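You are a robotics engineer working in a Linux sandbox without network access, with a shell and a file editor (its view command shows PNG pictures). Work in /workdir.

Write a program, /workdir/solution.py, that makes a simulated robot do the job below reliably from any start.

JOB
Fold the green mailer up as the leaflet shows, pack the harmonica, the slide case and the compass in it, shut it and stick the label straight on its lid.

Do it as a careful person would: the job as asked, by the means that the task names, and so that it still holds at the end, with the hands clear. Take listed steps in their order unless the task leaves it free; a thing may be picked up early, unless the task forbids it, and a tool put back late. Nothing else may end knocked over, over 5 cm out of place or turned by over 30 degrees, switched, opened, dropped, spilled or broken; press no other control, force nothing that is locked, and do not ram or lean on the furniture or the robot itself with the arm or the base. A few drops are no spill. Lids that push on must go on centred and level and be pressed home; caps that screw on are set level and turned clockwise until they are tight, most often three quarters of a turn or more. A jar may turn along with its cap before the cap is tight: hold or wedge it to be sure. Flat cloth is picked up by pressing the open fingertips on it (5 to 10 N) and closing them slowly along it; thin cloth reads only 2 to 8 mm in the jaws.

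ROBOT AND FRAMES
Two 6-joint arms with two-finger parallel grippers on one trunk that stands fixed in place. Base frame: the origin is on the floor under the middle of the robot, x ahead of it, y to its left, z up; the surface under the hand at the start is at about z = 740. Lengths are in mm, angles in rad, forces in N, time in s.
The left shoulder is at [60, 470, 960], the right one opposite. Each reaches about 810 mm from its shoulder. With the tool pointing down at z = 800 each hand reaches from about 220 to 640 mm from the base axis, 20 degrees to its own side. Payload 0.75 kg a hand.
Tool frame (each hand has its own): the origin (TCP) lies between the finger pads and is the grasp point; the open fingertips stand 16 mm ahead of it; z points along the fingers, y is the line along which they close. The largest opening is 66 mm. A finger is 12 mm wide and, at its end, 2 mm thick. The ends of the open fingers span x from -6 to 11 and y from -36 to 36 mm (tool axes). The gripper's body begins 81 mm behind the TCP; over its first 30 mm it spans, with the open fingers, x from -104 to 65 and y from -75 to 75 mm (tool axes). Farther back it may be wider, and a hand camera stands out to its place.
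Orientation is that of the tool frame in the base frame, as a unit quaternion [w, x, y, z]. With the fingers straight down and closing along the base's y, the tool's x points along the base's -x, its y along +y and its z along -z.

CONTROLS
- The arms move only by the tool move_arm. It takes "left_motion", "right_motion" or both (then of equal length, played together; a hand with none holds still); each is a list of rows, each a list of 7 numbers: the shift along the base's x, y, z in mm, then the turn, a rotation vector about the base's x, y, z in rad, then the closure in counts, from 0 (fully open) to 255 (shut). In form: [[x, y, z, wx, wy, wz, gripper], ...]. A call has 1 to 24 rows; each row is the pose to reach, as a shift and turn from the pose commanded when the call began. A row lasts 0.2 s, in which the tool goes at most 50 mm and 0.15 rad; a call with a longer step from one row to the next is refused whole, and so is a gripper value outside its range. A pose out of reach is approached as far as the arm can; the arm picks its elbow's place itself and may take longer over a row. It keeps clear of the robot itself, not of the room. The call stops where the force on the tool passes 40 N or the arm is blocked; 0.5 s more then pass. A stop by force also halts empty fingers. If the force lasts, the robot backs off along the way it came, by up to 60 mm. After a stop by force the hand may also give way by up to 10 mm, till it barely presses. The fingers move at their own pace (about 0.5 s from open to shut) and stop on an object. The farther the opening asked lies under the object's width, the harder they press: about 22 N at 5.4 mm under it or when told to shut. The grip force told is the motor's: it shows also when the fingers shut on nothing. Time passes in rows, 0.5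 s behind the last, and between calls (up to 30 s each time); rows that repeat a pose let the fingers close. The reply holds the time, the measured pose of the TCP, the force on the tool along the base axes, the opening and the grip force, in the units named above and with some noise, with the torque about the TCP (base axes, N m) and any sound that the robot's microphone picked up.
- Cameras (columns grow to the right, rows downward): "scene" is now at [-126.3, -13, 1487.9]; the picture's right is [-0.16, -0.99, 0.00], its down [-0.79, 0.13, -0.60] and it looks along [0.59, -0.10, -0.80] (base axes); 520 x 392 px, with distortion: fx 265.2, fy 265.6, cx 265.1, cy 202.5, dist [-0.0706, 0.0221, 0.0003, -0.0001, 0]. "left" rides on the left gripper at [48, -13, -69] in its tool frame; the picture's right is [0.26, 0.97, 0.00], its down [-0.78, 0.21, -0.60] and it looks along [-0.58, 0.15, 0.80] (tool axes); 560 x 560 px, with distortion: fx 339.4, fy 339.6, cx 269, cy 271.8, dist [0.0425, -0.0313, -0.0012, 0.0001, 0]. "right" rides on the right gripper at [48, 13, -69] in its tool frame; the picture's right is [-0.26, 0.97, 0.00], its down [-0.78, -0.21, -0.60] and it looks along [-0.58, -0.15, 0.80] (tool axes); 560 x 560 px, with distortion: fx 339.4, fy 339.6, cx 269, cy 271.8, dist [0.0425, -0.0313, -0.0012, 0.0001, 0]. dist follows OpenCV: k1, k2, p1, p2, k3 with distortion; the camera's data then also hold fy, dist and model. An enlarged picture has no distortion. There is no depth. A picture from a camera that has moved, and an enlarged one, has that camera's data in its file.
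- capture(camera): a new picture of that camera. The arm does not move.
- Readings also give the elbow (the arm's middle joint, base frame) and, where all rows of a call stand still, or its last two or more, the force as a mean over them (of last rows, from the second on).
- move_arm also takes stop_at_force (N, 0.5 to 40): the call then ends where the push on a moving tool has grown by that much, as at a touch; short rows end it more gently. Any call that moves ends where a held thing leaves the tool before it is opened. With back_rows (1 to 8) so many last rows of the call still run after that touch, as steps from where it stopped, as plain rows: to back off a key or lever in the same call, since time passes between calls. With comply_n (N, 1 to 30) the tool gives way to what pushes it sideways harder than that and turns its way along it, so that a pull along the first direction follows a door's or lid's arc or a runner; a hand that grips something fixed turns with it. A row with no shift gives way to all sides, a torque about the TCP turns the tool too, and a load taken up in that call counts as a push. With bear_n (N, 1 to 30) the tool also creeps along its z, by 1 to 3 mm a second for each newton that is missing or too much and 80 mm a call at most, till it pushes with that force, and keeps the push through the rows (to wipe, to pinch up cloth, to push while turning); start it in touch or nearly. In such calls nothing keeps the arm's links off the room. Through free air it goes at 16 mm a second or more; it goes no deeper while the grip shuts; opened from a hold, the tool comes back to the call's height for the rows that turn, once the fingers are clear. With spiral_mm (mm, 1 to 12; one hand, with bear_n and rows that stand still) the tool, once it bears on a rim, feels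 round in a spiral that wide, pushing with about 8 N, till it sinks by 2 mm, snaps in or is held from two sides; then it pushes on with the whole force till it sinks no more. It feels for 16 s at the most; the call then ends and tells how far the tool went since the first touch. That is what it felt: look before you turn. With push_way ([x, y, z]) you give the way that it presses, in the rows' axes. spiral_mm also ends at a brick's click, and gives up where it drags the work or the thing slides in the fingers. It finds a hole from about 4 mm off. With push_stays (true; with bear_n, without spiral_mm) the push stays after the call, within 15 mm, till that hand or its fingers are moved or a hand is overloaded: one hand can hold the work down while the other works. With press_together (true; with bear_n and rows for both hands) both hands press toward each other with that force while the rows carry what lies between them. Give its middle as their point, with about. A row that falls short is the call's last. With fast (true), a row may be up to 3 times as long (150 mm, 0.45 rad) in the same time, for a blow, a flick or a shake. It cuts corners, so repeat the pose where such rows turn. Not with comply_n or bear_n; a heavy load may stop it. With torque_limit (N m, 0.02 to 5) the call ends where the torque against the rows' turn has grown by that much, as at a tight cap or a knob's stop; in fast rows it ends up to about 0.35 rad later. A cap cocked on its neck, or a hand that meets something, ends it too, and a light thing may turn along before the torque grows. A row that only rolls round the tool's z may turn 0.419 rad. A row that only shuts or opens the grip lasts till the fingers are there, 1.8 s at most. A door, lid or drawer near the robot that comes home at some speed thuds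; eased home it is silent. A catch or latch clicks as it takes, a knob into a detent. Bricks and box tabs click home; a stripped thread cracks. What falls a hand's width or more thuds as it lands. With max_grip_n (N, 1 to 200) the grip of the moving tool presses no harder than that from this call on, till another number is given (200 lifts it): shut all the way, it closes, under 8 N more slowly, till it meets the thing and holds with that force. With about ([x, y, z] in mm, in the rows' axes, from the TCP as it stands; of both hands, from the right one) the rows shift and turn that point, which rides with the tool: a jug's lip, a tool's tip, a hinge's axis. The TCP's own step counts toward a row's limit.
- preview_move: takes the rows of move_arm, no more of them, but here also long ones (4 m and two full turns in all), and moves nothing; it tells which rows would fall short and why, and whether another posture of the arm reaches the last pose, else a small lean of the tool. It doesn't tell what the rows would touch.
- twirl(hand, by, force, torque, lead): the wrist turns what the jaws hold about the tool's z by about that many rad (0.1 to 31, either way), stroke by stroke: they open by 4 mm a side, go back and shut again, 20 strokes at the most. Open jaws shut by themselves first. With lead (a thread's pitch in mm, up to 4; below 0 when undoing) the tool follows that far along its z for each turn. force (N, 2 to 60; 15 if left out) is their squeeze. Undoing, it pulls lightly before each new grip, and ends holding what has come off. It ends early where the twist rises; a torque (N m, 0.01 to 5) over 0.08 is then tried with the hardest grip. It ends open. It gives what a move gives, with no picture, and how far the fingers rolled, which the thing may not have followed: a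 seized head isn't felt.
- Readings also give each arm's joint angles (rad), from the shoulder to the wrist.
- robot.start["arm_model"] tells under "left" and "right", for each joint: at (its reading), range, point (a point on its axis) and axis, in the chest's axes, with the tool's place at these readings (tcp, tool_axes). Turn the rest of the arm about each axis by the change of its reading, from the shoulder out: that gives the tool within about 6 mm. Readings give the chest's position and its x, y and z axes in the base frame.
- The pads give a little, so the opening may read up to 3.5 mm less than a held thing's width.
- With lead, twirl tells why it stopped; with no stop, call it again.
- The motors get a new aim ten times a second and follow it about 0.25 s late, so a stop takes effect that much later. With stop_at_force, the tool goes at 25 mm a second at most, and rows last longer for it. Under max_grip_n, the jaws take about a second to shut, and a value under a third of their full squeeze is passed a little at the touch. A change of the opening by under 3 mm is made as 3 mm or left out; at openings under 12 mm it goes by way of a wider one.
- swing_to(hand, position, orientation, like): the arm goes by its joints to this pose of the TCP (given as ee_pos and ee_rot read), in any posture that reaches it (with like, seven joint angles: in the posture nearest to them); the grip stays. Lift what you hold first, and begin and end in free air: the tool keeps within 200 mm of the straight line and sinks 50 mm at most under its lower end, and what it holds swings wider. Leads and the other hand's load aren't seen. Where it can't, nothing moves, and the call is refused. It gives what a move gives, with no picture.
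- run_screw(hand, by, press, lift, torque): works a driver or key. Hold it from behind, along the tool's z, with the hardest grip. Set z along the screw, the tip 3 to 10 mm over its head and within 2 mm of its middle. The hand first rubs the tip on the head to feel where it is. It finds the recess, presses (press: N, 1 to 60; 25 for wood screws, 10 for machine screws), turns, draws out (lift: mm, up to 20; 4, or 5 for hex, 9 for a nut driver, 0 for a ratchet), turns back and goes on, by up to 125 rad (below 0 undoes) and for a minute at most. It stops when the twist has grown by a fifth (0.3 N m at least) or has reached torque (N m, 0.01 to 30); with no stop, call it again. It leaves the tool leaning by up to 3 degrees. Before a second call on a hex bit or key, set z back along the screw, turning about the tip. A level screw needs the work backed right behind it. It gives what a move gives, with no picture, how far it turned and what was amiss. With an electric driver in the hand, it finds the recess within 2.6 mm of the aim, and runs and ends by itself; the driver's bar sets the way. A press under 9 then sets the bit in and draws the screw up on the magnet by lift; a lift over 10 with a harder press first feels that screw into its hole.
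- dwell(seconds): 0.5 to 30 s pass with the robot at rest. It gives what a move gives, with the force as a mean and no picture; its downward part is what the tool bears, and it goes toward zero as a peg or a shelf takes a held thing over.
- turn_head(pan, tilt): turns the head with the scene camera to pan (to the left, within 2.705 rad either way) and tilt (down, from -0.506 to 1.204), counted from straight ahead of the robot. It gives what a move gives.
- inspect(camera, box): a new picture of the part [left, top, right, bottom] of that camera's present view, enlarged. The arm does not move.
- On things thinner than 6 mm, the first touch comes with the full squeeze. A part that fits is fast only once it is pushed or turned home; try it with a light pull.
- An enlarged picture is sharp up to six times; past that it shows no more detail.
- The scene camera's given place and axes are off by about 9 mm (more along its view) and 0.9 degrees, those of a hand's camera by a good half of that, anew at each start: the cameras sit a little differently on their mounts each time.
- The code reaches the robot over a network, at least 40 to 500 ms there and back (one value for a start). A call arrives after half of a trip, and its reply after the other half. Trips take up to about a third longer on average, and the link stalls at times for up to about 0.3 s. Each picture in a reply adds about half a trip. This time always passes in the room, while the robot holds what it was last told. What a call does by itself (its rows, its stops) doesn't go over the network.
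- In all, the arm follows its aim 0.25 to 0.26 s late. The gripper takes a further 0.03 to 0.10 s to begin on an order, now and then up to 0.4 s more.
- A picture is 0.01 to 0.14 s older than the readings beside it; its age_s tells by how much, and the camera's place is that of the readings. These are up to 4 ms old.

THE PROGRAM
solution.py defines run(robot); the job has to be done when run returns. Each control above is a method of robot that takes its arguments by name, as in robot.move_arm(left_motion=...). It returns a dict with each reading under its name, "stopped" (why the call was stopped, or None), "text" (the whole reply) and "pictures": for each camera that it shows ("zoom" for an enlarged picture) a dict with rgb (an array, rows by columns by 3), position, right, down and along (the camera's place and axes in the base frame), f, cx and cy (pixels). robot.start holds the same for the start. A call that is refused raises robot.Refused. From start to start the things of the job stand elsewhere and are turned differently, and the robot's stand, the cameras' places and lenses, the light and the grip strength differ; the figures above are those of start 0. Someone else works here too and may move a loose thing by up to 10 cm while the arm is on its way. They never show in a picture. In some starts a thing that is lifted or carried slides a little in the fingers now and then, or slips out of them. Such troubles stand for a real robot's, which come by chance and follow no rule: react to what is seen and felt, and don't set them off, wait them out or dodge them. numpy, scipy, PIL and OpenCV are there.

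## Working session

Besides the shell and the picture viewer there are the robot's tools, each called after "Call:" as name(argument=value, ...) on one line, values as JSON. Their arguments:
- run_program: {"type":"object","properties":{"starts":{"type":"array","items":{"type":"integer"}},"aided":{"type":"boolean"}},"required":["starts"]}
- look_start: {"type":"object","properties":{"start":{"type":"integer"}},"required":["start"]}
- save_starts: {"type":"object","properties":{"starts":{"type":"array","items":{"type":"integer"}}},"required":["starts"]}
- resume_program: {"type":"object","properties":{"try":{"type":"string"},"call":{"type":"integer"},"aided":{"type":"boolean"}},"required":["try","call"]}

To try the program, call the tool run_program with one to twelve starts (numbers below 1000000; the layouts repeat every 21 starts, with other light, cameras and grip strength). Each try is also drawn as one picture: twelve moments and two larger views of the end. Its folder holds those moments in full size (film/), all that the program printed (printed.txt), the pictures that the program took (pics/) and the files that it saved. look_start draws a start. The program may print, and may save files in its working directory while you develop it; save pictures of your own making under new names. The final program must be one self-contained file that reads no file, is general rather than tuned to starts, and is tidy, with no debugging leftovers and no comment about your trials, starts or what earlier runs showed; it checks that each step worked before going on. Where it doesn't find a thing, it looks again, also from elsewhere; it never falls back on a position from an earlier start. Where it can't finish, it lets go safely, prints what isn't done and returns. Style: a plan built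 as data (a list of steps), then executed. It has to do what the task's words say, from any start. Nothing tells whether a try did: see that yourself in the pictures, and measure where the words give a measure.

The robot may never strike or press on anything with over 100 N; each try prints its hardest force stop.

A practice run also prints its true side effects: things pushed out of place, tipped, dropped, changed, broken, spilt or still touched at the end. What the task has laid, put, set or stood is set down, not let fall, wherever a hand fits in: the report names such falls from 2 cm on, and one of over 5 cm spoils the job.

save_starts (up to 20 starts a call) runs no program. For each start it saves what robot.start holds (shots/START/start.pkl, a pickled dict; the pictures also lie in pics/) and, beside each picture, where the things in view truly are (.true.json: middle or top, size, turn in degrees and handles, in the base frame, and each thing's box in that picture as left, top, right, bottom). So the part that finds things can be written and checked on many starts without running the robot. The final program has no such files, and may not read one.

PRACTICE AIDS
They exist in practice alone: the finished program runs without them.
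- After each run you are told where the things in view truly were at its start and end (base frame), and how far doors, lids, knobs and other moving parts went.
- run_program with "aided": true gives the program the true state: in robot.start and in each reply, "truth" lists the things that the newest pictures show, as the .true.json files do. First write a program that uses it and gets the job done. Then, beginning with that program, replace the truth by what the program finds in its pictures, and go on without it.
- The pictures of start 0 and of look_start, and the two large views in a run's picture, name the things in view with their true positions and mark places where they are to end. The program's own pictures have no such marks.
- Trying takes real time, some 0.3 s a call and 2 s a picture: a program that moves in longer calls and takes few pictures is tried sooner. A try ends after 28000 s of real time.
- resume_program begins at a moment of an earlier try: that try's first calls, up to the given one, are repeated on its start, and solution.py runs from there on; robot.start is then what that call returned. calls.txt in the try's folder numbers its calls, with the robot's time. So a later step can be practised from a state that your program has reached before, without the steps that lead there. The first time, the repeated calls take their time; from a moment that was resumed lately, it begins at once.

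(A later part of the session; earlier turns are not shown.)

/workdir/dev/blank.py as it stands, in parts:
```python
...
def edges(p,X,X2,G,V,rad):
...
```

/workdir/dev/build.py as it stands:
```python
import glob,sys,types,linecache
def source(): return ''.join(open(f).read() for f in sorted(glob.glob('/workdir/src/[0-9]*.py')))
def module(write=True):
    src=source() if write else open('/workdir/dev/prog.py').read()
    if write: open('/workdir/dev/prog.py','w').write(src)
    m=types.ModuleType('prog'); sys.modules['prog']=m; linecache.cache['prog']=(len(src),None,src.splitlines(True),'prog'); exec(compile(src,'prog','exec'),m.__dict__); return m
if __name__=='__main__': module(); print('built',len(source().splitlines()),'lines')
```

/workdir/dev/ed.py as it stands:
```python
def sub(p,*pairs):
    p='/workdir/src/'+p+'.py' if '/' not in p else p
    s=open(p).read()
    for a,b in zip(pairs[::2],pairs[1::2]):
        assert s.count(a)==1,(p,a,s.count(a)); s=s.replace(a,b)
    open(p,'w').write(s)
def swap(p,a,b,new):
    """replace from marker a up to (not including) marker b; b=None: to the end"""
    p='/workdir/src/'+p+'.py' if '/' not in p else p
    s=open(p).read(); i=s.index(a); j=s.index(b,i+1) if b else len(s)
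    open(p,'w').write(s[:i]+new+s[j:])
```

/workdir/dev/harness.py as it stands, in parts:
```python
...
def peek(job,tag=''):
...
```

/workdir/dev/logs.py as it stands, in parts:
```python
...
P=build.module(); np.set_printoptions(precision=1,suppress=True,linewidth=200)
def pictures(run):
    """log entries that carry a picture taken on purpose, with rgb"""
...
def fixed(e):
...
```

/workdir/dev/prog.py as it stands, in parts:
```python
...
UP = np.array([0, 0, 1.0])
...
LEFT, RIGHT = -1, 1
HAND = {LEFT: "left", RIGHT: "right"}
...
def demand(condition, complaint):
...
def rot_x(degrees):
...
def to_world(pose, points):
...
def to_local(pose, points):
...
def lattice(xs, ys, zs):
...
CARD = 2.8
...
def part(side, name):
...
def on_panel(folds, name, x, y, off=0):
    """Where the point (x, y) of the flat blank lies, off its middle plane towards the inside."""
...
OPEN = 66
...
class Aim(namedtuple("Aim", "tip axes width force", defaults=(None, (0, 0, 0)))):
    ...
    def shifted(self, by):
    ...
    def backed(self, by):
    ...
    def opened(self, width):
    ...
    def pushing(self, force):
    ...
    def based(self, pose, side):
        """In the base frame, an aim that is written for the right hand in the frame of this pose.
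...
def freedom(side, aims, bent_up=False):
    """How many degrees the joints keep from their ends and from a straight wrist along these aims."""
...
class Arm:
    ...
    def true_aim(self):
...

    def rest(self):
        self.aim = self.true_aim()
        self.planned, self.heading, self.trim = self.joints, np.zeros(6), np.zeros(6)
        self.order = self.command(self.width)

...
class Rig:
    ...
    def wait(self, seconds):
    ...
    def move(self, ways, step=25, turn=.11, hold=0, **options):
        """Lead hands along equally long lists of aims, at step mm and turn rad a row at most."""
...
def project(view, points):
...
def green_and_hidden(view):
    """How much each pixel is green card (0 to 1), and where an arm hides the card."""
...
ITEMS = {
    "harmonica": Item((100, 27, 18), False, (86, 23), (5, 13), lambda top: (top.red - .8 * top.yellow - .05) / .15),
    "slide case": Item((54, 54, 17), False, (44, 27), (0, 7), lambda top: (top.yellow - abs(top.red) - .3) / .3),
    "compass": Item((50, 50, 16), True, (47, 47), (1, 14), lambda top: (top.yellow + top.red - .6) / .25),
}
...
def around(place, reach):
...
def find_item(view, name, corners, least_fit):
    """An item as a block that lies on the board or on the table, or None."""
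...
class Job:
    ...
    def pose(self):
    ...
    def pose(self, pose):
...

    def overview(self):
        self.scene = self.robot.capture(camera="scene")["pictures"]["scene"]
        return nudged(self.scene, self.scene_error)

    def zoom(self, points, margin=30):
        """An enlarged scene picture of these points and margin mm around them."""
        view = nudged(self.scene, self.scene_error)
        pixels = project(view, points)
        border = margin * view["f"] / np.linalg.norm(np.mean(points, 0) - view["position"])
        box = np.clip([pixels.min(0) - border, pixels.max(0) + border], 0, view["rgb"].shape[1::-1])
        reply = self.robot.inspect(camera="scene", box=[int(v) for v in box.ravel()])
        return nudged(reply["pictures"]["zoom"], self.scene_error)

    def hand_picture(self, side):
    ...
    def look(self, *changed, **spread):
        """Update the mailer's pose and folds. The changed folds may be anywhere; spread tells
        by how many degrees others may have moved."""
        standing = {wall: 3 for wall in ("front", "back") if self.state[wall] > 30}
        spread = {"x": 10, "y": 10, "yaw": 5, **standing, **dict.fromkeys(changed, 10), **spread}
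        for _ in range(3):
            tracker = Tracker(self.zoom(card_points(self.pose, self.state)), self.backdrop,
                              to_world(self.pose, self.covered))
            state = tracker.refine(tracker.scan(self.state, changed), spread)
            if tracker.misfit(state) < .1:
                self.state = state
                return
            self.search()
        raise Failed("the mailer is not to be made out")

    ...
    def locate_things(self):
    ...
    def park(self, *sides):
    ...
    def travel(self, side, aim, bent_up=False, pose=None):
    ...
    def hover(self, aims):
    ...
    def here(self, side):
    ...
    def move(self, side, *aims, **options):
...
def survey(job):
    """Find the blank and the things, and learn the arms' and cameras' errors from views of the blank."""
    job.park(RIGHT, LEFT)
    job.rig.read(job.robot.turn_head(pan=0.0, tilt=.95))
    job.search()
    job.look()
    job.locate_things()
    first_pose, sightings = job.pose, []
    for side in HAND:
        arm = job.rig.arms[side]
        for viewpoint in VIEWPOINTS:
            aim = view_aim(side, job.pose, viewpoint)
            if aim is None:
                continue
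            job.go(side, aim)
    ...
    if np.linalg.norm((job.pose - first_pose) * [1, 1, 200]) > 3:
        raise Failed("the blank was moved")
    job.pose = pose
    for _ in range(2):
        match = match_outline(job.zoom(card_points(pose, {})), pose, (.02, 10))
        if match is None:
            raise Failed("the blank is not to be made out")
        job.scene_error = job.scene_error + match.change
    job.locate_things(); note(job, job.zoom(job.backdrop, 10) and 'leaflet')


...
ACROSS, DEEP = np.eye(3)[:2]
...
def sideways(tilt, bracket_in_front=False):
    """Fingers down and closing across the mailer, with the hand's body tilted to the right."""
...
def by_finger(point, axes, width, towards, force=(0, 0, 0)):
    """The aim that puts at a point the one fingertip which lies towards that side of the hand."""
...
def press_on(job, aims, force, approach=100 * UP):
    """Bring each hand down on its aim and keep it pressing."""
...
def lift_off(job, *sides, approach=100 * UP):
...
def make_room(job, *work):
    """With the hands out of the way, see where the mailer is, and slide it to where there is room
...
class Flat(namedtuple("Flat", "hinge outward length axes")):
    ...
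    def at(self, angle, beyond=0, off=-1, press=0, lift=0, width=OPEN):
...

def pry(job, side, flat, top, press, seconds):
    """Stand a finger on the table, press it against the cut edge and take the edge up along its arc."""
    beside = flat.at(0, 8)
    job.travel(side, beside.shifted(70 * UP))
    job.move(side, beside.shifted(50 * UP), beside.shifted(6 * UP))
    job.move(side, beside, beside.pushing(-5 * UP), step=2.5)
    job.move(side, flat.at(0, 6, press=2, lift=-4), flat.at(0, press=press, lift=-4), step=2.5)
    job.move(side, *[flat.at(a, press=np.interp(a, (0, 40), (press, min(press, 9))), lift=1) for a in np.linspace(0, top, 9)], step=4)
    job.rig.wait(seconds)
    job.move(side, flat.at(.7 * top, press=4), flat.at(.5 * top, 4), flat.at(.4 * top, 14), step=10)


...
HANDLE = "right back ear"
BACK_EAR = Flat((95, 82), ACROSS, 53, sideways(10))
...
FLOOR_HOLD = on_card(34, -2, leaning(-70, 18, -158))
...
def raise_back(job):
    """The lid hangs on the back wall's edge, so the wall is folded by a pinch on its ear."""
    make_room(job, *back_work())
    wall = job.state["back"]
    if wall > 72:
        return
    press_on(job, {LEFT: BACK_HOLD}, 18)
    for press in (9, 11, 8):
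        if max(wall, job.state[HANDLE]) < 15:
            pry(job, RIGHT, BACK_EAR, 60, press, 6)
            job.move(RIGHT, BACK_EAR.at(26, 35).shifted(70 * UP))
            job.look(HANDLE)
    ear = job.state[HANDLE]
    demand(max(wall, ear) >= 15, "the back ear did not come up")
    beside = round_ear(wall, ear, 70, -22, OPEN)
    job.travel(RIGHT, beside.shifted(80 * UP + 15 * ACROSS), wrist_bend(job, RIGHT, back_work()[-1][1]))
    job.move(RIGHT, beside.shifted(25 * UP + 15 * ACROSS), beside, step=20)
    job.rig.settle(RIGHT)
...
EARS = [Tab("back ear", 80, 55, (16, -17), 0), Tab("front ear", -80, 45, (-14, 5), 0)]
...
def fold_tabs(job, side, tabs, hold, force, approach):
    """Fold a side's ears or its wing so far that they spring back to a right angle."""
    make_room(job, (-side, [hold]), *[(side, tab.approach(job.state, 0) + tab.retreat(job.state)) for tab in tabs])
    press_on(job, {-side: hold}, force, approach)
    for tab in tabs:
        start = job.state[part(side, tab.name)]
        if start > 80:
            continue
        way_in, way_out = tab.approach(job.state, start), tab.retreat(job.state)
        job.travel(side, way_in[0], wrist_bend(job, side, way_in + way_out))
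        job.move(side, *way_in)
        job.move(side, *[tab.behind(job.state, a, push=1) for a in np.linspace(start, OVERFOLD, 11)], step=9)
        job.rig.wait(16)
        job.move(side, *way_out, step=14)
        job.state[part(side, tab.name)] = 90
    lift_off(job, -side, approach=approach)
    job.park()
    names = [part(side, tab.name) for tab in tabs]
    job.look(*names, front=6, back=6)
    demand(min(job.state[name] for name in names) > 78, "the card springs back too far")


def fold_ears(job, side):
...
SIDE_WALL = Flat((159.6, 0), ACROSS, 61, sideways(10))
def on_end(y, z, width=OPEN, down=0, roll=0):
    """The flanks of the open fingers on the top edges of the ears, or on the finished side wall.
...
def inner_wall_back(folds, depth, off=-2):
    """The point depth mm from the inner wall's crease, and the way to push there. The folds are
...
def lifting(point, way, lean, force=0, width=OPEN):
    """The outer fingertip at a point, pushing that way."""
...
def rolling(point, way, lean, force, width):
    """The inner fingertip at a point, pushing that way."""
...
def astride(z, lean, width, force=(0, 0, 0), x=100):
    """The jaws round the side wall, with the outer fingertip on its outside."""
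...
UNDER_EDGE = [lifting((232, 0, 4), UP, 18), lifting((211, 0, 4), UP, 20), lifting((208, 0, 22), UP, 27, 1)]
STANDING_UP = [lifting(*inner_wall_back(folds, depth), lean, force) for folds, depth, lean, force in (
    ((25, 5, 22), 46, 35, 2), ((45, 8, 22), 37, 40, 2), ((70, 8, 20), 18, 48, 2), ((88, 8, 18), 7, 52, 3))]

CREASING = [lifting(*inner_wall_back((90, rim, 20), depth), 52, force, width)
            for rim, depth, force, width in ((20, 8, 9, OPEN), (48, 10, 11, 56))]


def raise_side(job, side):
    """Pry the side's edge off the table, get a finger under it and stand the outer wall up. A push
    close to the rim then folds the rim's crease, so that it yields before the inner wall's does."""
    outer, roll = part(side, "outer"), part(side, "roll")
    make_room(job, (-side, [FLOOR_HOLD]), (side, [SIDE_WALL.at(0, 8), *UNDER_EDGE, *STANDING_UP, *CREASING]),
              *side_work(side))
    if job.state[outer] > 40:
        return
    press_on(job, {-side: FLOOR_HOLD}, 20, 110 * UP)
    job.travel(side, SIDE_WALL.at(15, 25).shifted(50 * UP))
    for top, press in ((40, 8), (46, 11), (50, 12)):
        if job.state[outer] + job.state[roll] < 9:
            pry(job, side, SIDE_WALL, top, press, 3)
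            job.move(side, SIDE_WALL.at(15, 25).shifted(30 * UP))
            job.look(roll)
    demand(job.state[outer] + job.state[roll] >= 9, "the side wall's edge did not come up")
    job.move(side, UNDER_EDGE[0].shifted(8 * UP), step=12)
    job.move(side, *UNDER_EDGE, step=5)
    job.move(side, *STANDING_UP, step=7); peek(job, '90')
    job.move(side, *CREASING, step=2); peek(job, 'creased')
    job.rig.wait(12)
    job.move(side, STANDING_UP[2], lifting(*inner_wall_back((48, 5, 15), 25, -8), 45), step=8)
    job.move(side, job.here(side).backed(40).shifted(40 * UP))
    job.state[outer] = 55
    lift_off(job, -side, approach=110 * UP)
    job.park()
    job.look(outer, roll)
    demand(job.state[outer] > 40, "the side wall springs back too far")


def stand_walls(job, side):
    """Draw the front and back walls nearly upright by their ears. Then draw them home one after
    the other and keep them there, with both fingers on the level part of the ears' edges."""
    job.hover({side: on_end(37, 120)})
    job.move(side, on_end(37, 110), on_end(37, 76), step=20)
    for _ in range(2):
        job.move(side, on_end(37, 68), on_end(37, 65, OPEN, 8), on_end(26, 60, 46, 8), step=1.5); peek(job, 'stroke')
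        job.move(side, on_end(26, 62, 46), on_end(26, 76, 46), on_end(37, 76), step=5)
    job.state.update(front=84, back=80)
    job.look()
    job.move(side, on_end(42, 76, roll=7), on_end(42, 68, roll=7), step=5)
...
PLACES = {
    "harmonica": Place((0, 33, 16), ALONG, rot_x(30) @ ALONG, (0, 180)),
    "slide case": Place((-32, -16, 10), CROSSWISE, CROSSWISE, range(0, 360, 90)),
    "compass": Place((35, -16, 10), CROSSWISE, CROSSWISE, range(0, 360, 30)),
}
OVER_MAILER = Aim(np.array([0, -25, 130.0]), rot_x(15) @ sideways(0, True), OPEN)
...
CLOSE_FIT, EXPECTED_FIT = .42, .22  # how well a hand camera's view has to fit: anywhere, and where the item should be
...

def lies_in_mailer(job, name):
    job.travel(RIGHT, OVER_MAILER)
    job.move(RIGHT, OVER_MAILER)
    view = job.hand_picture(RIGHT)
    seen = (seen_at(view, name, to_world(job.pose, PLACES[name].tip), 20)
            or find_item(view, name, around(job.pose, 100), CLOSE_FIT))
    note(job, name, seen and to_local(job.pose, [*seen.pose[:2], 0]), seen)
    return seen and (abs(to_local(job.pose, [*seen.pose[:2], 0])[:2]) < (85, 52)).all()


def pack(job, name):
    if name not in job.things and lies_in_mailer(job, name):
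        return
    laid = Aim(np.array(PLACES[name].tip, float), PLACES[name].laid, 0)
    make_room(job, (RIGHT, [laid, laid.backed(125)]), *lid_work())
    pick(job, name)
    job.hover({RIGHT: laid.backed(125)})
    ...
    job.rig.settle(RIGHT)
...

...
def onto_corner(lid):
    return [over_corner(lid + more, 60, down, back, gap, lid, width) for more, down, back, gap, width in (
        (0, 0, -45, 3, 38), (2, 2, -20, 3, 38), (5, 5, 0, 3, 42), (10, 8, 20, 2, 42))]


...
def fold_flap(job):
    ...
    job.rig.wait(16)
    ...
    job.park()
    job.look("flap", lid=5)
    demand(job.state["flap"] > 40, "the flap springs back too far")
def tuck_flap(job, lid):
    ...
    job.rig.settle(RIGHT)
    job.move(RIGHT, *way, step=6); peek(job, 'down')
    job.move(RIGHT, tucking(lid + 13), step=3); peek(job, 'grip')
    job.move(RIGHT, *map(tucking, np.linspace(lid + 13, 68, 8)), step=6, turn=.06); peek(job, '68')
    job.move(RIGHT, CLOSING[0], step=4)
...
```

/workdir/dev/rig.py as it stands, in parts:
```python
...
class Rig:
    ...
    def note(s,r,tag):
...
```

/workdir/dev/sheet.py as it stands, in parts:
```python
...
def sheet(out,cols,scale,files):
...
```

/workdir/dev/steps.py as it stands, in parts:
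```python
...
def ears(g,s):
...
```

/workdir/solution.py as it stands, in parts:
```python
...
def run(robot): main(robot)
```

```bash
cd /workdir
python3 - <<'E'
import sys; sys.path.insert(0,'dev')
from ed import *
swap('70_sides','CREASING = ',None,'''
def raise_side(job, side):
    """Pry the side's edge off the table, get a finger under it and stand the outer wall up."""
    outer, roll = part(side, "outer"), part(side, "roll")
    if job.state[outer] > 35:
        return
    fold_ears(job, side)
    make_room(job, (-side, [FLOOR_HOLD]), (side, [SIDE_WALL.at(0, 8), *UNDER_EDGE, *STANDING_UP]), *side_work(side))
    press_on(job, {-side: FLOOR_HOLD}, 20, 110 * UP)
    job.travel(side, SIDE_WALL.at(15, 25).shifted(50 * UP))
    for top, press, down in ((40, 9, 5), (44, 12, 8), (48, 14, 11)):
        if job.state[outer] + job.state[roll] < 8:
            pry(job, side, SIDE_WALL, top, press, down, 3)
            job.move(side, SIDE_WALL.at(15, 25).shifted(30 * UP))
            job.look(roll)
    demand(job.state[outer] + job.state[roll] >= 8, "the side wall's edge did not come up")
    job.move(side, UNDER_EDGE[0].shifted(8 * UP), step=12)
    job.move(side, *UNDER_EDGE, step=5)
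    job.move(side, *STANDING_UP, step=7); peek(job, '90')
    job.rig.wait(12)
    job.move(side, STANDING_UP[2], lifting(*inner_wall_back((48, 5, 15), 25, -8), 45), step=8)
    job.move(side, job.here(side).backed(40).shifted(40 * UP))
    job.state[outer] = 50
    lift_off(job, -side, approach=110 * UP)
    job.park()
    job.look(outer, roll)
    demand(job.state[outer] > 35, "the side wall springs back too far")


def stand_walls(job, side):
    """Draw the front and back walls nearly upright by their ears. Then draw them home one after
    the other and keep them there, with both fingers on the level part of the ears' edges. A roll
    of the hand eases the back wall: past upright, it puts the lid's wing in the side's way."""
    job.hover({side: on_end(37, 120)})
    job.move(side, on_end(37, 110), on_end(37, 76), step=20)
    for _ in range(2):
        job.move(side, on_end(37, 68), on_end(37, 65, OPEN, 8), on_end(26, 60, 46, 8), step=1.5); peek(job, 'stroke')
        job.move(side, on_end(26, 62, 46), on_end(26, 76, 46), on_end(37, 76), step=5)
    job.state.update(front=84, back=80)
    job.look()
    job.move(side, on_end(42, 76, roll=7), on_end(42, 68, roll=7), step=5)
    job.move(side, on_end(42, 64, OPEN, 7, 7), on_end(30, 60, OPEN, 7, 7), step=1.5); peek(job, 'back')
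    job.move(side, on_end(31, 60, OPEN, 8, 2), turn=.015)
    job.state.update(front=90, back=89)
    for roll in (-2.5, -3.3, -4.1, -4.9):
        job.move(side, on_end(32, 60, 56, 13, roll), turn=.015, hold=2)
        job.look()
        if job.state["back"] < 89.2:
            break
    demand(min(job.state["front"], job.state["back"]) > 85.5, "the front and back walls do not stand upright")


def rolling_at(folds, lean, width, force=6, depth=20, off=-2):
    return rolling(*inner_wall_back(folds, depth, off), lean, force, width)


def first_roll(outer, roll):
    """The inner finger comes down outside of the standing side and pushes it over, so near the
    rim that the rim's crease yields before the inner wall's does."""
    return [rolling_at((outer, roll / 2, roll / 2), 14, 40, 0, 46, -22), rolling_at((85, 8, 12), 18, OPEN, 2),
            rolling_at((90, 14, 15), 18, OPEN), rolling_at((90, 50, 17), 20, OPEN), rolling_at((90, 85, 22), 18, 56)]


def over_top(outer, lean, width, height=52, force=(0, 0, 0)):
    """The jaws round the top of a side that is rolled over, with the outer fingertip on the outer wall."""
    axes = sideways(lean) if lean > 30 else rot_x(12) @ sideways(lean, True)
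    return by_finger(on_panel({"right outer": outer}, "right outer", 98.2 + height, 0, -3), axes, width, ACROSS, force)


def up_to_upright(outer, lean, width, height):
    return [over_top(angle, lean, width, height) for angle in np.linspace(outer - 16, 90, 4)]


def bear_on_rim(job, side):
    """Press the rim of a side that is rolled over down flat, so that its crease yields."""
    way = up_to_upright(job.state[part(side, "outer")], 58, 24, 53)
    job.travel(side, way[0].backed(50))
    job.move(side, *way, step=8); peek(job, 'stood')
    job.move(side, over_top(90, 58, 13, 57, (-4, 0, 0)), over_top(90, 58, 10, 54, (-4, 0, -10)),
             over_top(90, 58, 10, 51, (-6, 0, -29)), step=3); peek(job, 'borne')
    job.rig.wait(10)
    job.move(side, over_top(90, 58, 10, 54), *way[::-1], way[0].backed(60), step=8)


PINCHING = [astride(16, 12, 43, x=101), astride(13, 5, 32, x=101), astride(14, 5, 24)]


def side_work(side):
    return [(-side, [on_end(30, 60, 56)]), (side, [*first_roll(50, 18), *PINCHING, astride(16, -14, 10)])]


def pinch_side(job, side):
    """Pinch the inner wall to the outer one and rock the hand till both tabs click home; count the clicks."""
    arm = job.rig.arms[side]
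    said = job.move(side, *PINCHING[:2], step=4, turn=.05); peek(job, '32')
    demand(arm.miss() < 13, "the inner wall does not go down")
    said += job.move(side, PINCHING[2], step=2)
    said += job.move(side, astride(16, 5, 12).opened(0), step=2, hold=5, max_grip_n=200); peek(job, 'shut')
    demand(arm.width < 16, "the walls do not come together")
    for lean in (5, -2, -8, -14):
        if said.count("click") < 2:
            said += job.move(side, astride(16, lean, 10, -8 * UP).opened(0), hold=1, turn=.03); peek(job, str(lean))
    job.move(side, astride(16, 0, 10).opened(0), turn=.05)
    job.move(side, astride(16, 0, 10).opened(34), hold=2)
    job.move(side, job.here(side).backed(85), step=15)
    return said.count("click")


def lock_side(job, side):
    """While the other hand holds the mailer and its walls, roll the inner wall in and lock it."""
    outer, roll, was_up = part(side, "outer"), part(side, "roll"), job.locked(side)
    make_room(job, *side_work(side))
    if job.locked(-side):
        press_on(job, {-side: on_end(20, 65, 36)}, 12, 50 * UP)
    else:
        stand_walls(job, -side)
        peek(job, 'on ears')
    if was_up or job.state[roll] > 70:
        if not was_up:
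            bear_on_rim(job, side)
        way = up_to_upright(job.state[outer], 20, 44, 47)
    else:
        way = first_roll(job.state[outer], job.state[roll])
    job.travel(side, way[0].shifted(40 * UP))
    job.move(side, *way[:-2], step=8); peek(job, 'up')
    job.move(side, way[-2], step=4); peek(job, '50')
    job.move(side, way[-1], step=4); peek(job, 'level')
    job.state.update({outer: 90, roll: 180})
    clicks = pinch_side(job, side)
    lift_off(job, -side, approach=60 * UP)
    job.park()
    job.look(outer, **{part(-side, ear.name): 5 for ear in EARS})
    demand(job.locked(side) and (was_up or clicks), "the side wall's tabs did not take")
    job.state.update({"front": 89.5, "back": 89.5, outer: 90, roll: 180, **{part(side, e.name): 90 for e in EARS}})

''')
sub('70_sides','18, 48, 2), ((88, 8, 18), 7, 52, 3))]\n\n\ndef raise_side','18, 48, 2), ((88, 8, 18), 7, 52, 3))]\n\n\ndef raise_side')
sub('20_arms','''    def rest(self):
        self.aim = self.true_aim()''','''    def miss(self):
        return np.linalg.norm(self.true_aim().tip - self.aim.tip)

    def rest(self):
        self.aim = self.true_aim()''')
sub('50_job','''    def overview(self):''','''    def locked(self, side):
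        return self.state[part(side, "outer")] > 80

    def overview(self):''',
'''        standing = {wall: 3 for wall in ("front", "back") if self.state[wall] > 30}
        spread = {"x": 10, "y": 10, "yaw": 5, **standing, **dict.fromkeys(changed, 10), **spread}
''','''        loose = [wall for wall in ("front", "back") if self.state[wall] > 30 and not any(map(self.locked, HAND))]
        spread = {"x": 10, "y": 10, "yaw": 5, **dict.fromkeys(loose, 3), **dict.fromkeys(changed, 10), **spread}
''',
'''        reply = self.robot.inspect(''','''        demand((box[1] - box[0]).min() > 8, "a place is out of sight")
        reply = self.robot.inspect(''')
sub('65_walls','def pry(job, side, flat, top, press, seconds):','def pry(job, side, flat, top, press, down, seconds):',
'''    job.move(side, beside, beside.pushing(-5 * UP), step=2.5)
    job.move(side, flat.at(0, 6, press=2, lift=-4), flat.at(0, press=press, lift=-4), step=2.5)
    job.move(side, *[flat.at(a, press=np.interp(a, (0, 40), (press, min(press, 9))), lift=1) for a in np.linspace(0, top, 9)], step=4)
''','''    job.move(side, beside, beside.pushing(-down * UP), step=2.5)
    job.move(side, flat.at(0, 6, press=down / 2, lift=-down), flat.at(0, press=press, lift=-down), step=2.5)
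    job.move(side, *[flat.at(a, press=np.interp(a, (0, 40), (press, 8.5)), lift=1) for a in np.linspace(0, top, 9)],
             step=4)
''',
'''    for press in (9, 11, 8):
        if max(wall, job.state[HANDLE]) < 15:
            pry(job, RIGHT, BACK_EAR, 60, press, 6)''','''    for press, down in ((9, 4.5), (11, 7), (13, 10)):
        if max(wall, job.state[HANDLE]) < 15:
            pry(job, RIGHT, BACK_EAR, 60, press, down, 6)''',
'''    make_room(job, (-side, [hold]), *[(side, tab.approach''','''    names = [part(side, tab.name) for tab in tabs]
    if min(job.state[name] for name in names) > 80:
        return
    make_room(job, (-side, [hold]), *[(side, tab.approach''',
'''    names = [part(side, tab.name) for tab in tabs]
    job.look(*names, front=6, back=6)''','''    job.look(*names)''')
sub('80_lid','''        (0, 0, -45, 3, 38), (2, 2, -20, 3, 38), (5, 5, 0, 3, 42), (10, 8, 20, 2, 42))]''',
'''        (0, 0, -45, 11, 46), (2, 2, -20, 11, 46), (5, 5, 0, 11, 50), (10, 8, 20, 4, 44))]''',
'''    job.move(RIGHT, *way, step=6); peek(job, 'down')
''','''    job.move(RIGHT, *way, step=6); peek(job, 'down')
    demand(job.rig.arms[RIGHT].miss() < 10, "the fingers do not get over the lid's corner")
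''',
'''    job.look("flap", lid=5)''','''    job.look("flap", lid=2)''')
swap('75_packing','def lies_in_mailer','def pack(','''def lies_in_mailer(job, name):
    """Whether the item hides the green floor at its place, or is seen elsewhere in the mailer."""
    job.travel(RIGHT, OVER_MAILER)
    job.move(RIGHT, OVER_MAILER)
    view, size = job.hand_picture(RIGHT), ITEMS[name].size
    top = lattice(*[np.linspace(-.4 * s, .4 * s, 15) for s in size[:2]], [size[2]]) + [*PLACES[name].tip[:2], CARD]
    green = map_coordinates(green_and_hidden(view)[0], project(view, to_world(job.pose, top)).T[::-1], order=1)
    note(job, name, 'green', green.mean())
    if green.mean() < .6:
        return True
    seen = find_item(view, name, around(job.pose, 100), CLOSE_FIT)
    return seen and (abs(to_local(job.pose, [*seen.pose[:2], 0])[:2]) < (85, 52)).all()


''')
E
grep -n "stays_up\|LATER_ROLL\|ROLLED" src/*; python3 dev/build.py; python3 - <<'E'
import sys; sys.path.insert(0,'/workdir/dev')
from logs import *
from scipy.ndimage import map_coordinates
for r in '098_start0 098_start2 098_start4 098_start5 098_start6 100_start3 100_start9'.split():
    for e in pictures(r):
        if 'lies_in_mailer' not in e['where']: continue
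        v=fixed(e); s=e['state']; pose=np.array([s['x'],s['y'],np.radians(s['yaw'])]); g=P.green_and_hidden(v)[0]; o=[]
        for name in P.ITEMS:
            size=P.ITEMS[name].size
            top=P.lattice(*[np.linspace(-.4*s,.4*s,15) for s in size[:2]],[size[2]])+[*P.PLACES[name].tip[:2],P.CARD]
            o.append('%.2f'%map_coordinates(g,P.project(v,P.to_world(pose,top)).T[::-1],order=1).mean())
        print(r,e['n'],o)
E
```

```text
built 2012 lines
098_start0 632 ['0.57', '1.00', '1.00']
098_start0 659 ['0.61', '0.00', '1.00']
098_start0 690 ['0.59', '0.00', '0.09']
098_start2 552 ['0.46', '1.00', '1.00']
098_start2 590 ['0.57', '0.00', '1.00']
098_start2 613 ['0.53', '0.00', '0.10']
098_start4 575 ['0.53', '1.00', '1.00']
098_start4 599 ['0.52', '0.00', '1.00']
098_start4 610 ['0.49', '0.00', '1.00']
098_start4 637 ['0.55', '0.00', '1.00']
098_start4 648 ['0.50', '0.00', '1.00']
098_start4 675 ['0.53', '0.00', '1.00']
098_start5 622 ['0.97', '1.00', '1.00']
098_start6 598 ['0.58', '1.00', '1.00']
098_start6 622 ['0.63', '0.00', '1.00']
098_start6 647 ['0.62', '0.00', '0.08']
100_start3 664 ['0.53', '1.00', '1.00']
100_start3 693 ['0.54', '0.00', '1.00']
100_start3 718 ['0.52', '0.00', '0.13']
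100_start9 539 ['0.55', '1.00', '1.00']
100_start9 563 ['0.60', '0.00', '1.00']
100_start9 588 ['0.58', '0.00', '0.13']
100_start9 599 ['0.56', '0.00', '0.15']
100_start9 622 ['0.57', '0.00', '0.15']
```

```bash
cd /workdir; cat runs/098_start5/printed.txt | cut -c1-200; cat runs/098_start4/printed.txt | cut -c1-200; awk '/SNAP 12 /,/SNAP end/' runs/098_start5/trace.txt | grep "NOTE\|SNAP\|END\|pack:" | sed 's/lfe=.*rw=[0-9\/?]*//' | cut -c1-200 | head -20; python3 - <<'E'
import sys; sys.path.insert(0,'dev')
from logs import *
import subprocess
d={e['n']:e for e in pictures('098_start5')}
print([(n,e['where']) for n,e in d.items() if 595<n<632])
subprocess.run(['python3','dev/sheet.py','pics/a.png','3','0.7',*[e['file'] for n,e in d.items() if 600<n<632 and e['kind']=='right']])
E
```

```text
Trouble while trying to lock the left side wall: the side wall's tabs did not take
Trouble while trying to pack the harmonica: the mailer is not to be made out
Trouble while trying to pack the harmonica: the harmonica was moved
Trouble while trying to pack the harmonica: the mailer is not to be made out
FAILED 12 pack the harmonica @580 422,-125,-86.4 d[-0.  -1.1 -0.1] F=89/89 B=88/? lfe=90/? lbe=90/? lo=90/? lr=180/-1+-1 lw=93/? rfe=90/89 rbe=94/? ro=90/89 rr=180/92+86 rw=93/92
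Trouble while trying to pack the harmonica: the mailer is not to be made out
Trouble while trying to pack the harmonica: the mailer is not to be made out
Trouble while trying to pack the slide case: the slide case is not in the mailer
Trouble while trying to pack the slide case: the slide case is not in the mailer
Trouble while trying to pack the slide case: the slide case is not in the mailer
FAILED 13 pack the slide case @575 411,-117,-87.8 d[ 1.6 -0.5 -0.3] F=89/? B=88/? lfe=90/? lbe=90/? lo=90/? lr=180/-1+-1 lw=95/? rfe=93/89 rbe=91/89 ro=90/89 rr=180/93+85 rw=92/90
580 SNAP 12 pack the harmonica
581 inspect pack:1673>make_room:1239>look:986>zoom:968 
585 inspect pack:1673>make_room:1248>slide_mailer:1218>press_on:1156>hover:1062>confirm:1056>look:986>zoom:968 
586 1214 pack:1673>make_room:1248>slide_mailer:1218>press_on:1157  |r [-1 -8 13] e[-1.1  0.3  0.7] f[ 6 -4  2] w66/0 
587 1217 pack:1673>make_room:1248>slide_mailer:1218>press_on:1158  |r [-1 -6  5] e[-1.5  0.2  1.1] f[-14   6  26] w65/0 
588 inspect pack:1673>make_room:1248>slide_mailer:1218>press_on:1159>confirm:1056>look:986>zoom:968 
589 1222 pack:1673>make_room:1248>slide_mailer:1226  |r [81 56  5] e[6.3 0.8 1.3] f[-10  -2  15] w66/0 
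590 1226 pack:1673>make_room:1248>slide_mailer:1230>lift_off:1164  |r [ -1 -51 132] e[-0.9  0.  -2.1] f[ 0  0 -4] w66/0 
594 inspect pack:1673>make_room:1239>look:986>zoom:968 
595 inspect pack:1674>pick:1625>locate_item:1008>scan_table:1001>zoom_on:995>zoom:968 
597 1236 pack:1674>pick:1628  |r [ 243 -149   42] e[-0.2  0.1  1.6] f[-1  2  3] w66/0 
598 capture pack:1674>pick:1629>hand_picture:973 
598 NOTE harmonica Block(pose=array([ 288.5, -377.4,    0.9]), size=(100, 27, 18), base=8) Block(pose=array([ 286.5, -376.9,    0.9]), size=(100, 27, 18), base=8)
599 1239 pack:1674>pick:1635  |r [ 244 -152   15] e[ 1.1 -0.1  1.3] f[0 0 4] w66/0 
600 1243 pack:1674>pick:1636  |r [ 243 -152   14] e[ 0.7 -0.9  0.3] f[0 0 5] w26/12 
601 1245 pack:1674>pick:1640  |r [ 243 -151  122] e[ 0.1  0.2 -1.5] f[-1  0 -5] w26/12 
604 inspect pack:1675>hover:1062>confirm:1056>look:986>zoom:968 
605 capture pack:1675>hover:1062>confirm:1056>look:991>search:977>overview:959 
606 inspect pack:1675>hover:1062>confirm:1056>look:986>zoom:968 
607 capture pack:1675>hover:1062>confirm:1056>look:991>search:977>overview:959 
[(598, 'pack:1674>pick:1629>hand_picture:973'), (604, 'pack:1675>hover:1062>confirm:1056>look:986>zoom:968'), (605, 'pack:1675>hover:1062>confirm:1056>look:991>search:977>overview:959'), (606, 'pack:1675>hover:1062>confirm:1056>look:986>zoom:968'), (607, 'pack:1675>hover:1062>confirm:1056>look:991>search:977>overview:959'), (608, 'pack:1675>hover:1062>confirm:1056>look:986>zoom:968'), (609, 'pack:1675>hover:1062>confirm:1056>look:991>search:977>overview:959'), (617, 'look:986>zoom:968'), (622, 'pack:1670>lies_in_mailer:1664>hand_picture:973'), (626, 'pack:1673>make_room:1239>look:986>zoom:968'), (627, 'pack:1674>pick:1625>locate_item:1008>scan_table:1001>zoom_on:995>zoom:968'), (630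, 'pack:1674>pick:1629>hand_picture:973')]
```

View /workdir/pics/a.png

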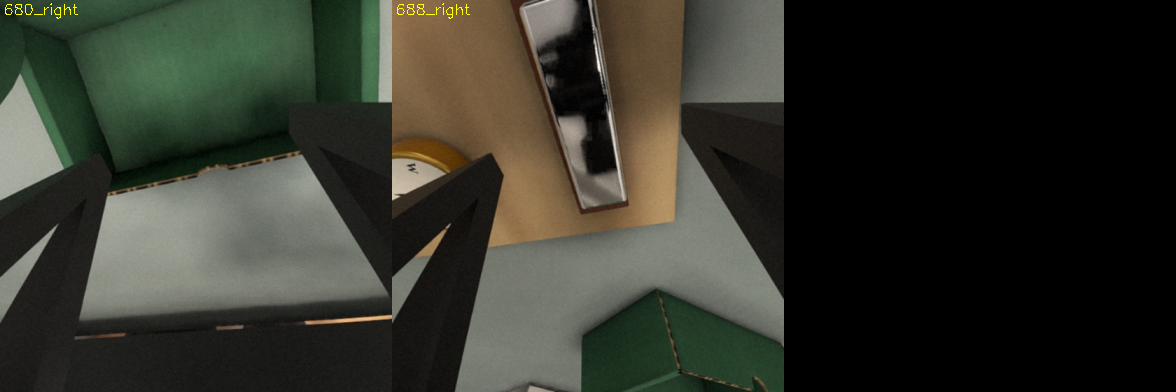

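```bash
cd /workdir; python3 - <<'E'
import sys; sys.path.insert(0,'dev')
from ed import *
sub('75_packing','green.mean() < .6','green.mean() < .8')
from logs import *
import subprocess
fs=[]
for r in '100_start1 100_start3 100_start7 100_start8 100_start9 100_start10'.split():
    es=[e for e in pictures(r) if re.match(r'survey:\d+>zoom',e['where'])] if (re:=__import__('re')) else 0
    fs.append(es[-1]['file'])
print(fs, cv2.imread(fs[0]).shape)
subprocess.run(['python3','dev/sheet.py','pics/a.png','2','1.2',*fs])
E
```

```text
['/workdir/runs/100_start1/pics/087_zoom.png', '/workdir/runs/100_start3/pics/087_zoom.png', '/workdir/runs/100_start7/pics/079_zoom.png', '/workdir/runs/100_start8/pics/082_zoom.png', '/workdir/runs/100_start9/pics/084_zoom.png', '/workdir/runs/100_start10/pics/072_zoom.png'] (392, 520, 3)
```

View /workdir/pics/a.png

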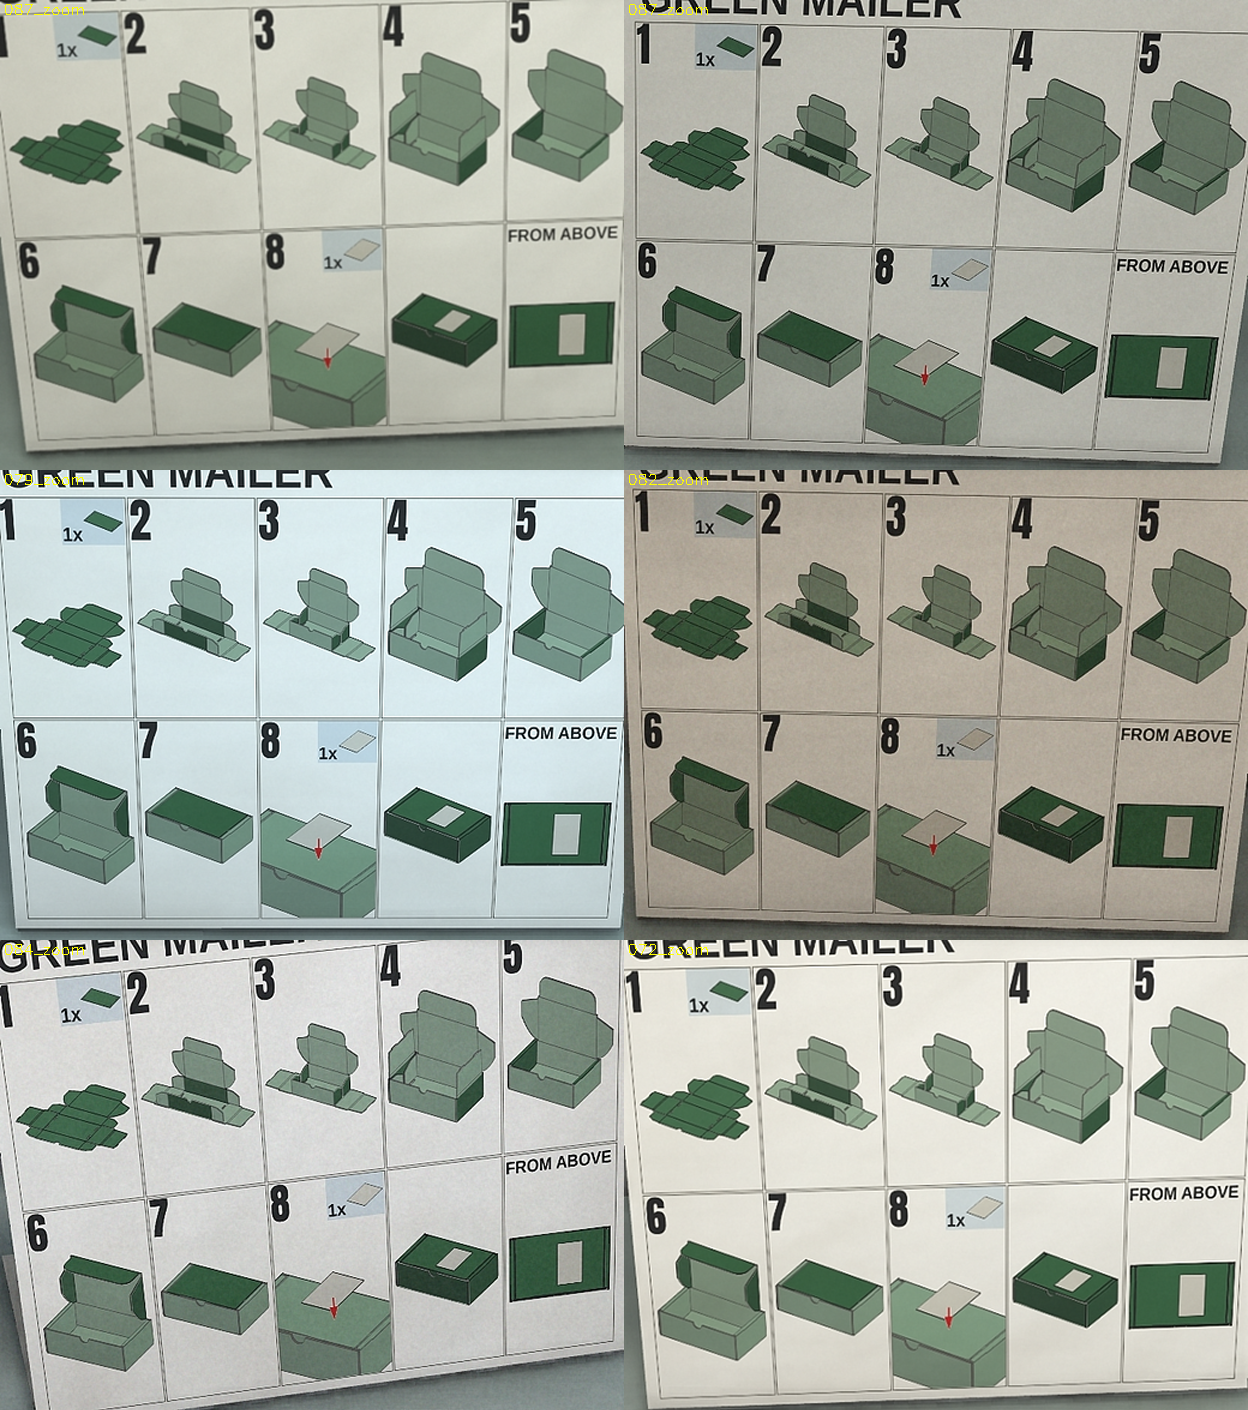

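```bash
cd /workdir; python3 - <<'E'
import sys; sys.path.insert(0,'dev')
from ed import *
sub('55_survey',"    job.locate_things(); note(job, job.zoom(job.backdrop, 10) and 'leaflet')","    job.locate_things()")
E
python3 dev/build.py; cat solution.py; python3 - <<'E'
import sys; sys.path.insert(0,'/workdir/dev')
from gap import *
F={'front':90,'back':90,'right front ear':90,'right back ear':90,'left front ear':90,'left back ear':90}
for box in ([395,-55,-np.pi/2],[373,22,-np.pi/2]):
  box=np.array(box)
  for s in (1,-1):
    print(box,s,'roll',P.freedom(s,[a.based(box,s) for a in P.first_roll(50,18)+P.PINCHING]),'bear',[round(P.freedom(s,[a.based(box,s) for a in [P.up_to_upright(60,58,24,53)[0].backed(60)]+P.up_to_upright(60,58,24,53)],b)) for b in (False,True)],'later',P.freedom(s,[a.based(box,s) for a in P.up_to_upright(60,20,44,47)]))
for a in P.up_to_upright(60,58,24,53)+[P.over_top(90,58,10,51)]+P.up_to_upright(60,20,44,47)+P.first_roll(50,18): print(a.tip,a.tip+a.axes[:,1]*a.width/2,a.tip-a.axes[:,1]*a.width/2)
E
```

```text
built 2012 lines
import sys; sys.path.insert(0,'/workdir/dev')
from harness import *
def run(robot): main(robot)
[395.  -55.   -1.6] 1 roll 12.432541810100851 bear [35, 35] later 7.71007589238242
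[395.  -55.   -1.6] -1 roll 24.349468390237146 bear [31, 31] later 26.42045938516581
[373.   22.   -1.6] 1 roll 25.49809404802476 bear [34, 34] later 21.491322092042218
[373.   22.   -1.6] -1 roll 22.636257305800605 bear [36, 36] later 18.623420510903678
[132.   -0.   46.2] [125.7  -0.   56.4] [138.4   0.   36.1]
[121.5  -0.   55.6] [115.1  -0.   65.8] [127.8   0.   45.5]
[108.7  -0.   61.9] [102.4  -0.   72.1] [115.1   0.   51.7]
[94.8 -0.  64.6] [88.5 -0.  74.8] [101.2   0.   54.4]
[98.6 -0.  56.6] [95.9 -0.  60.9] [101.2   0.   52.4]
[113.4  -1.6  39.3] [134.1   0.   31.9] [92.7 -3.1 46.6]
[104.1  -1.6  47.7] [124.8   0.   40.3] [83.4 -3.1 55. ]
[92.8 -1.6 53.3] [113.5   0.   45.9] [72.2 -3.1 60.7]
[80.5 -1.6 55.8] [101.2   0.   48.4] [59.9 -3.1 63.1]
[196.   -2.   81.3] [215.4  -1.   76.6] [176.6  -3.   86.1]
[131.   -0.9  75.8] [162.4   1.2  65.9] [99.7 -3.  85.8]
[120.   -0.9  74.5] [151.4   1.2  64.5] [88.6 -3.  84.5]
[106.4  -0.7  62.4] [137.4   1.7  51.3] [75.4 -3.  73.4]
[98.3 -1.2 47.6] [125.    0.6  39.1] [71.7 -3.  56.1]
```

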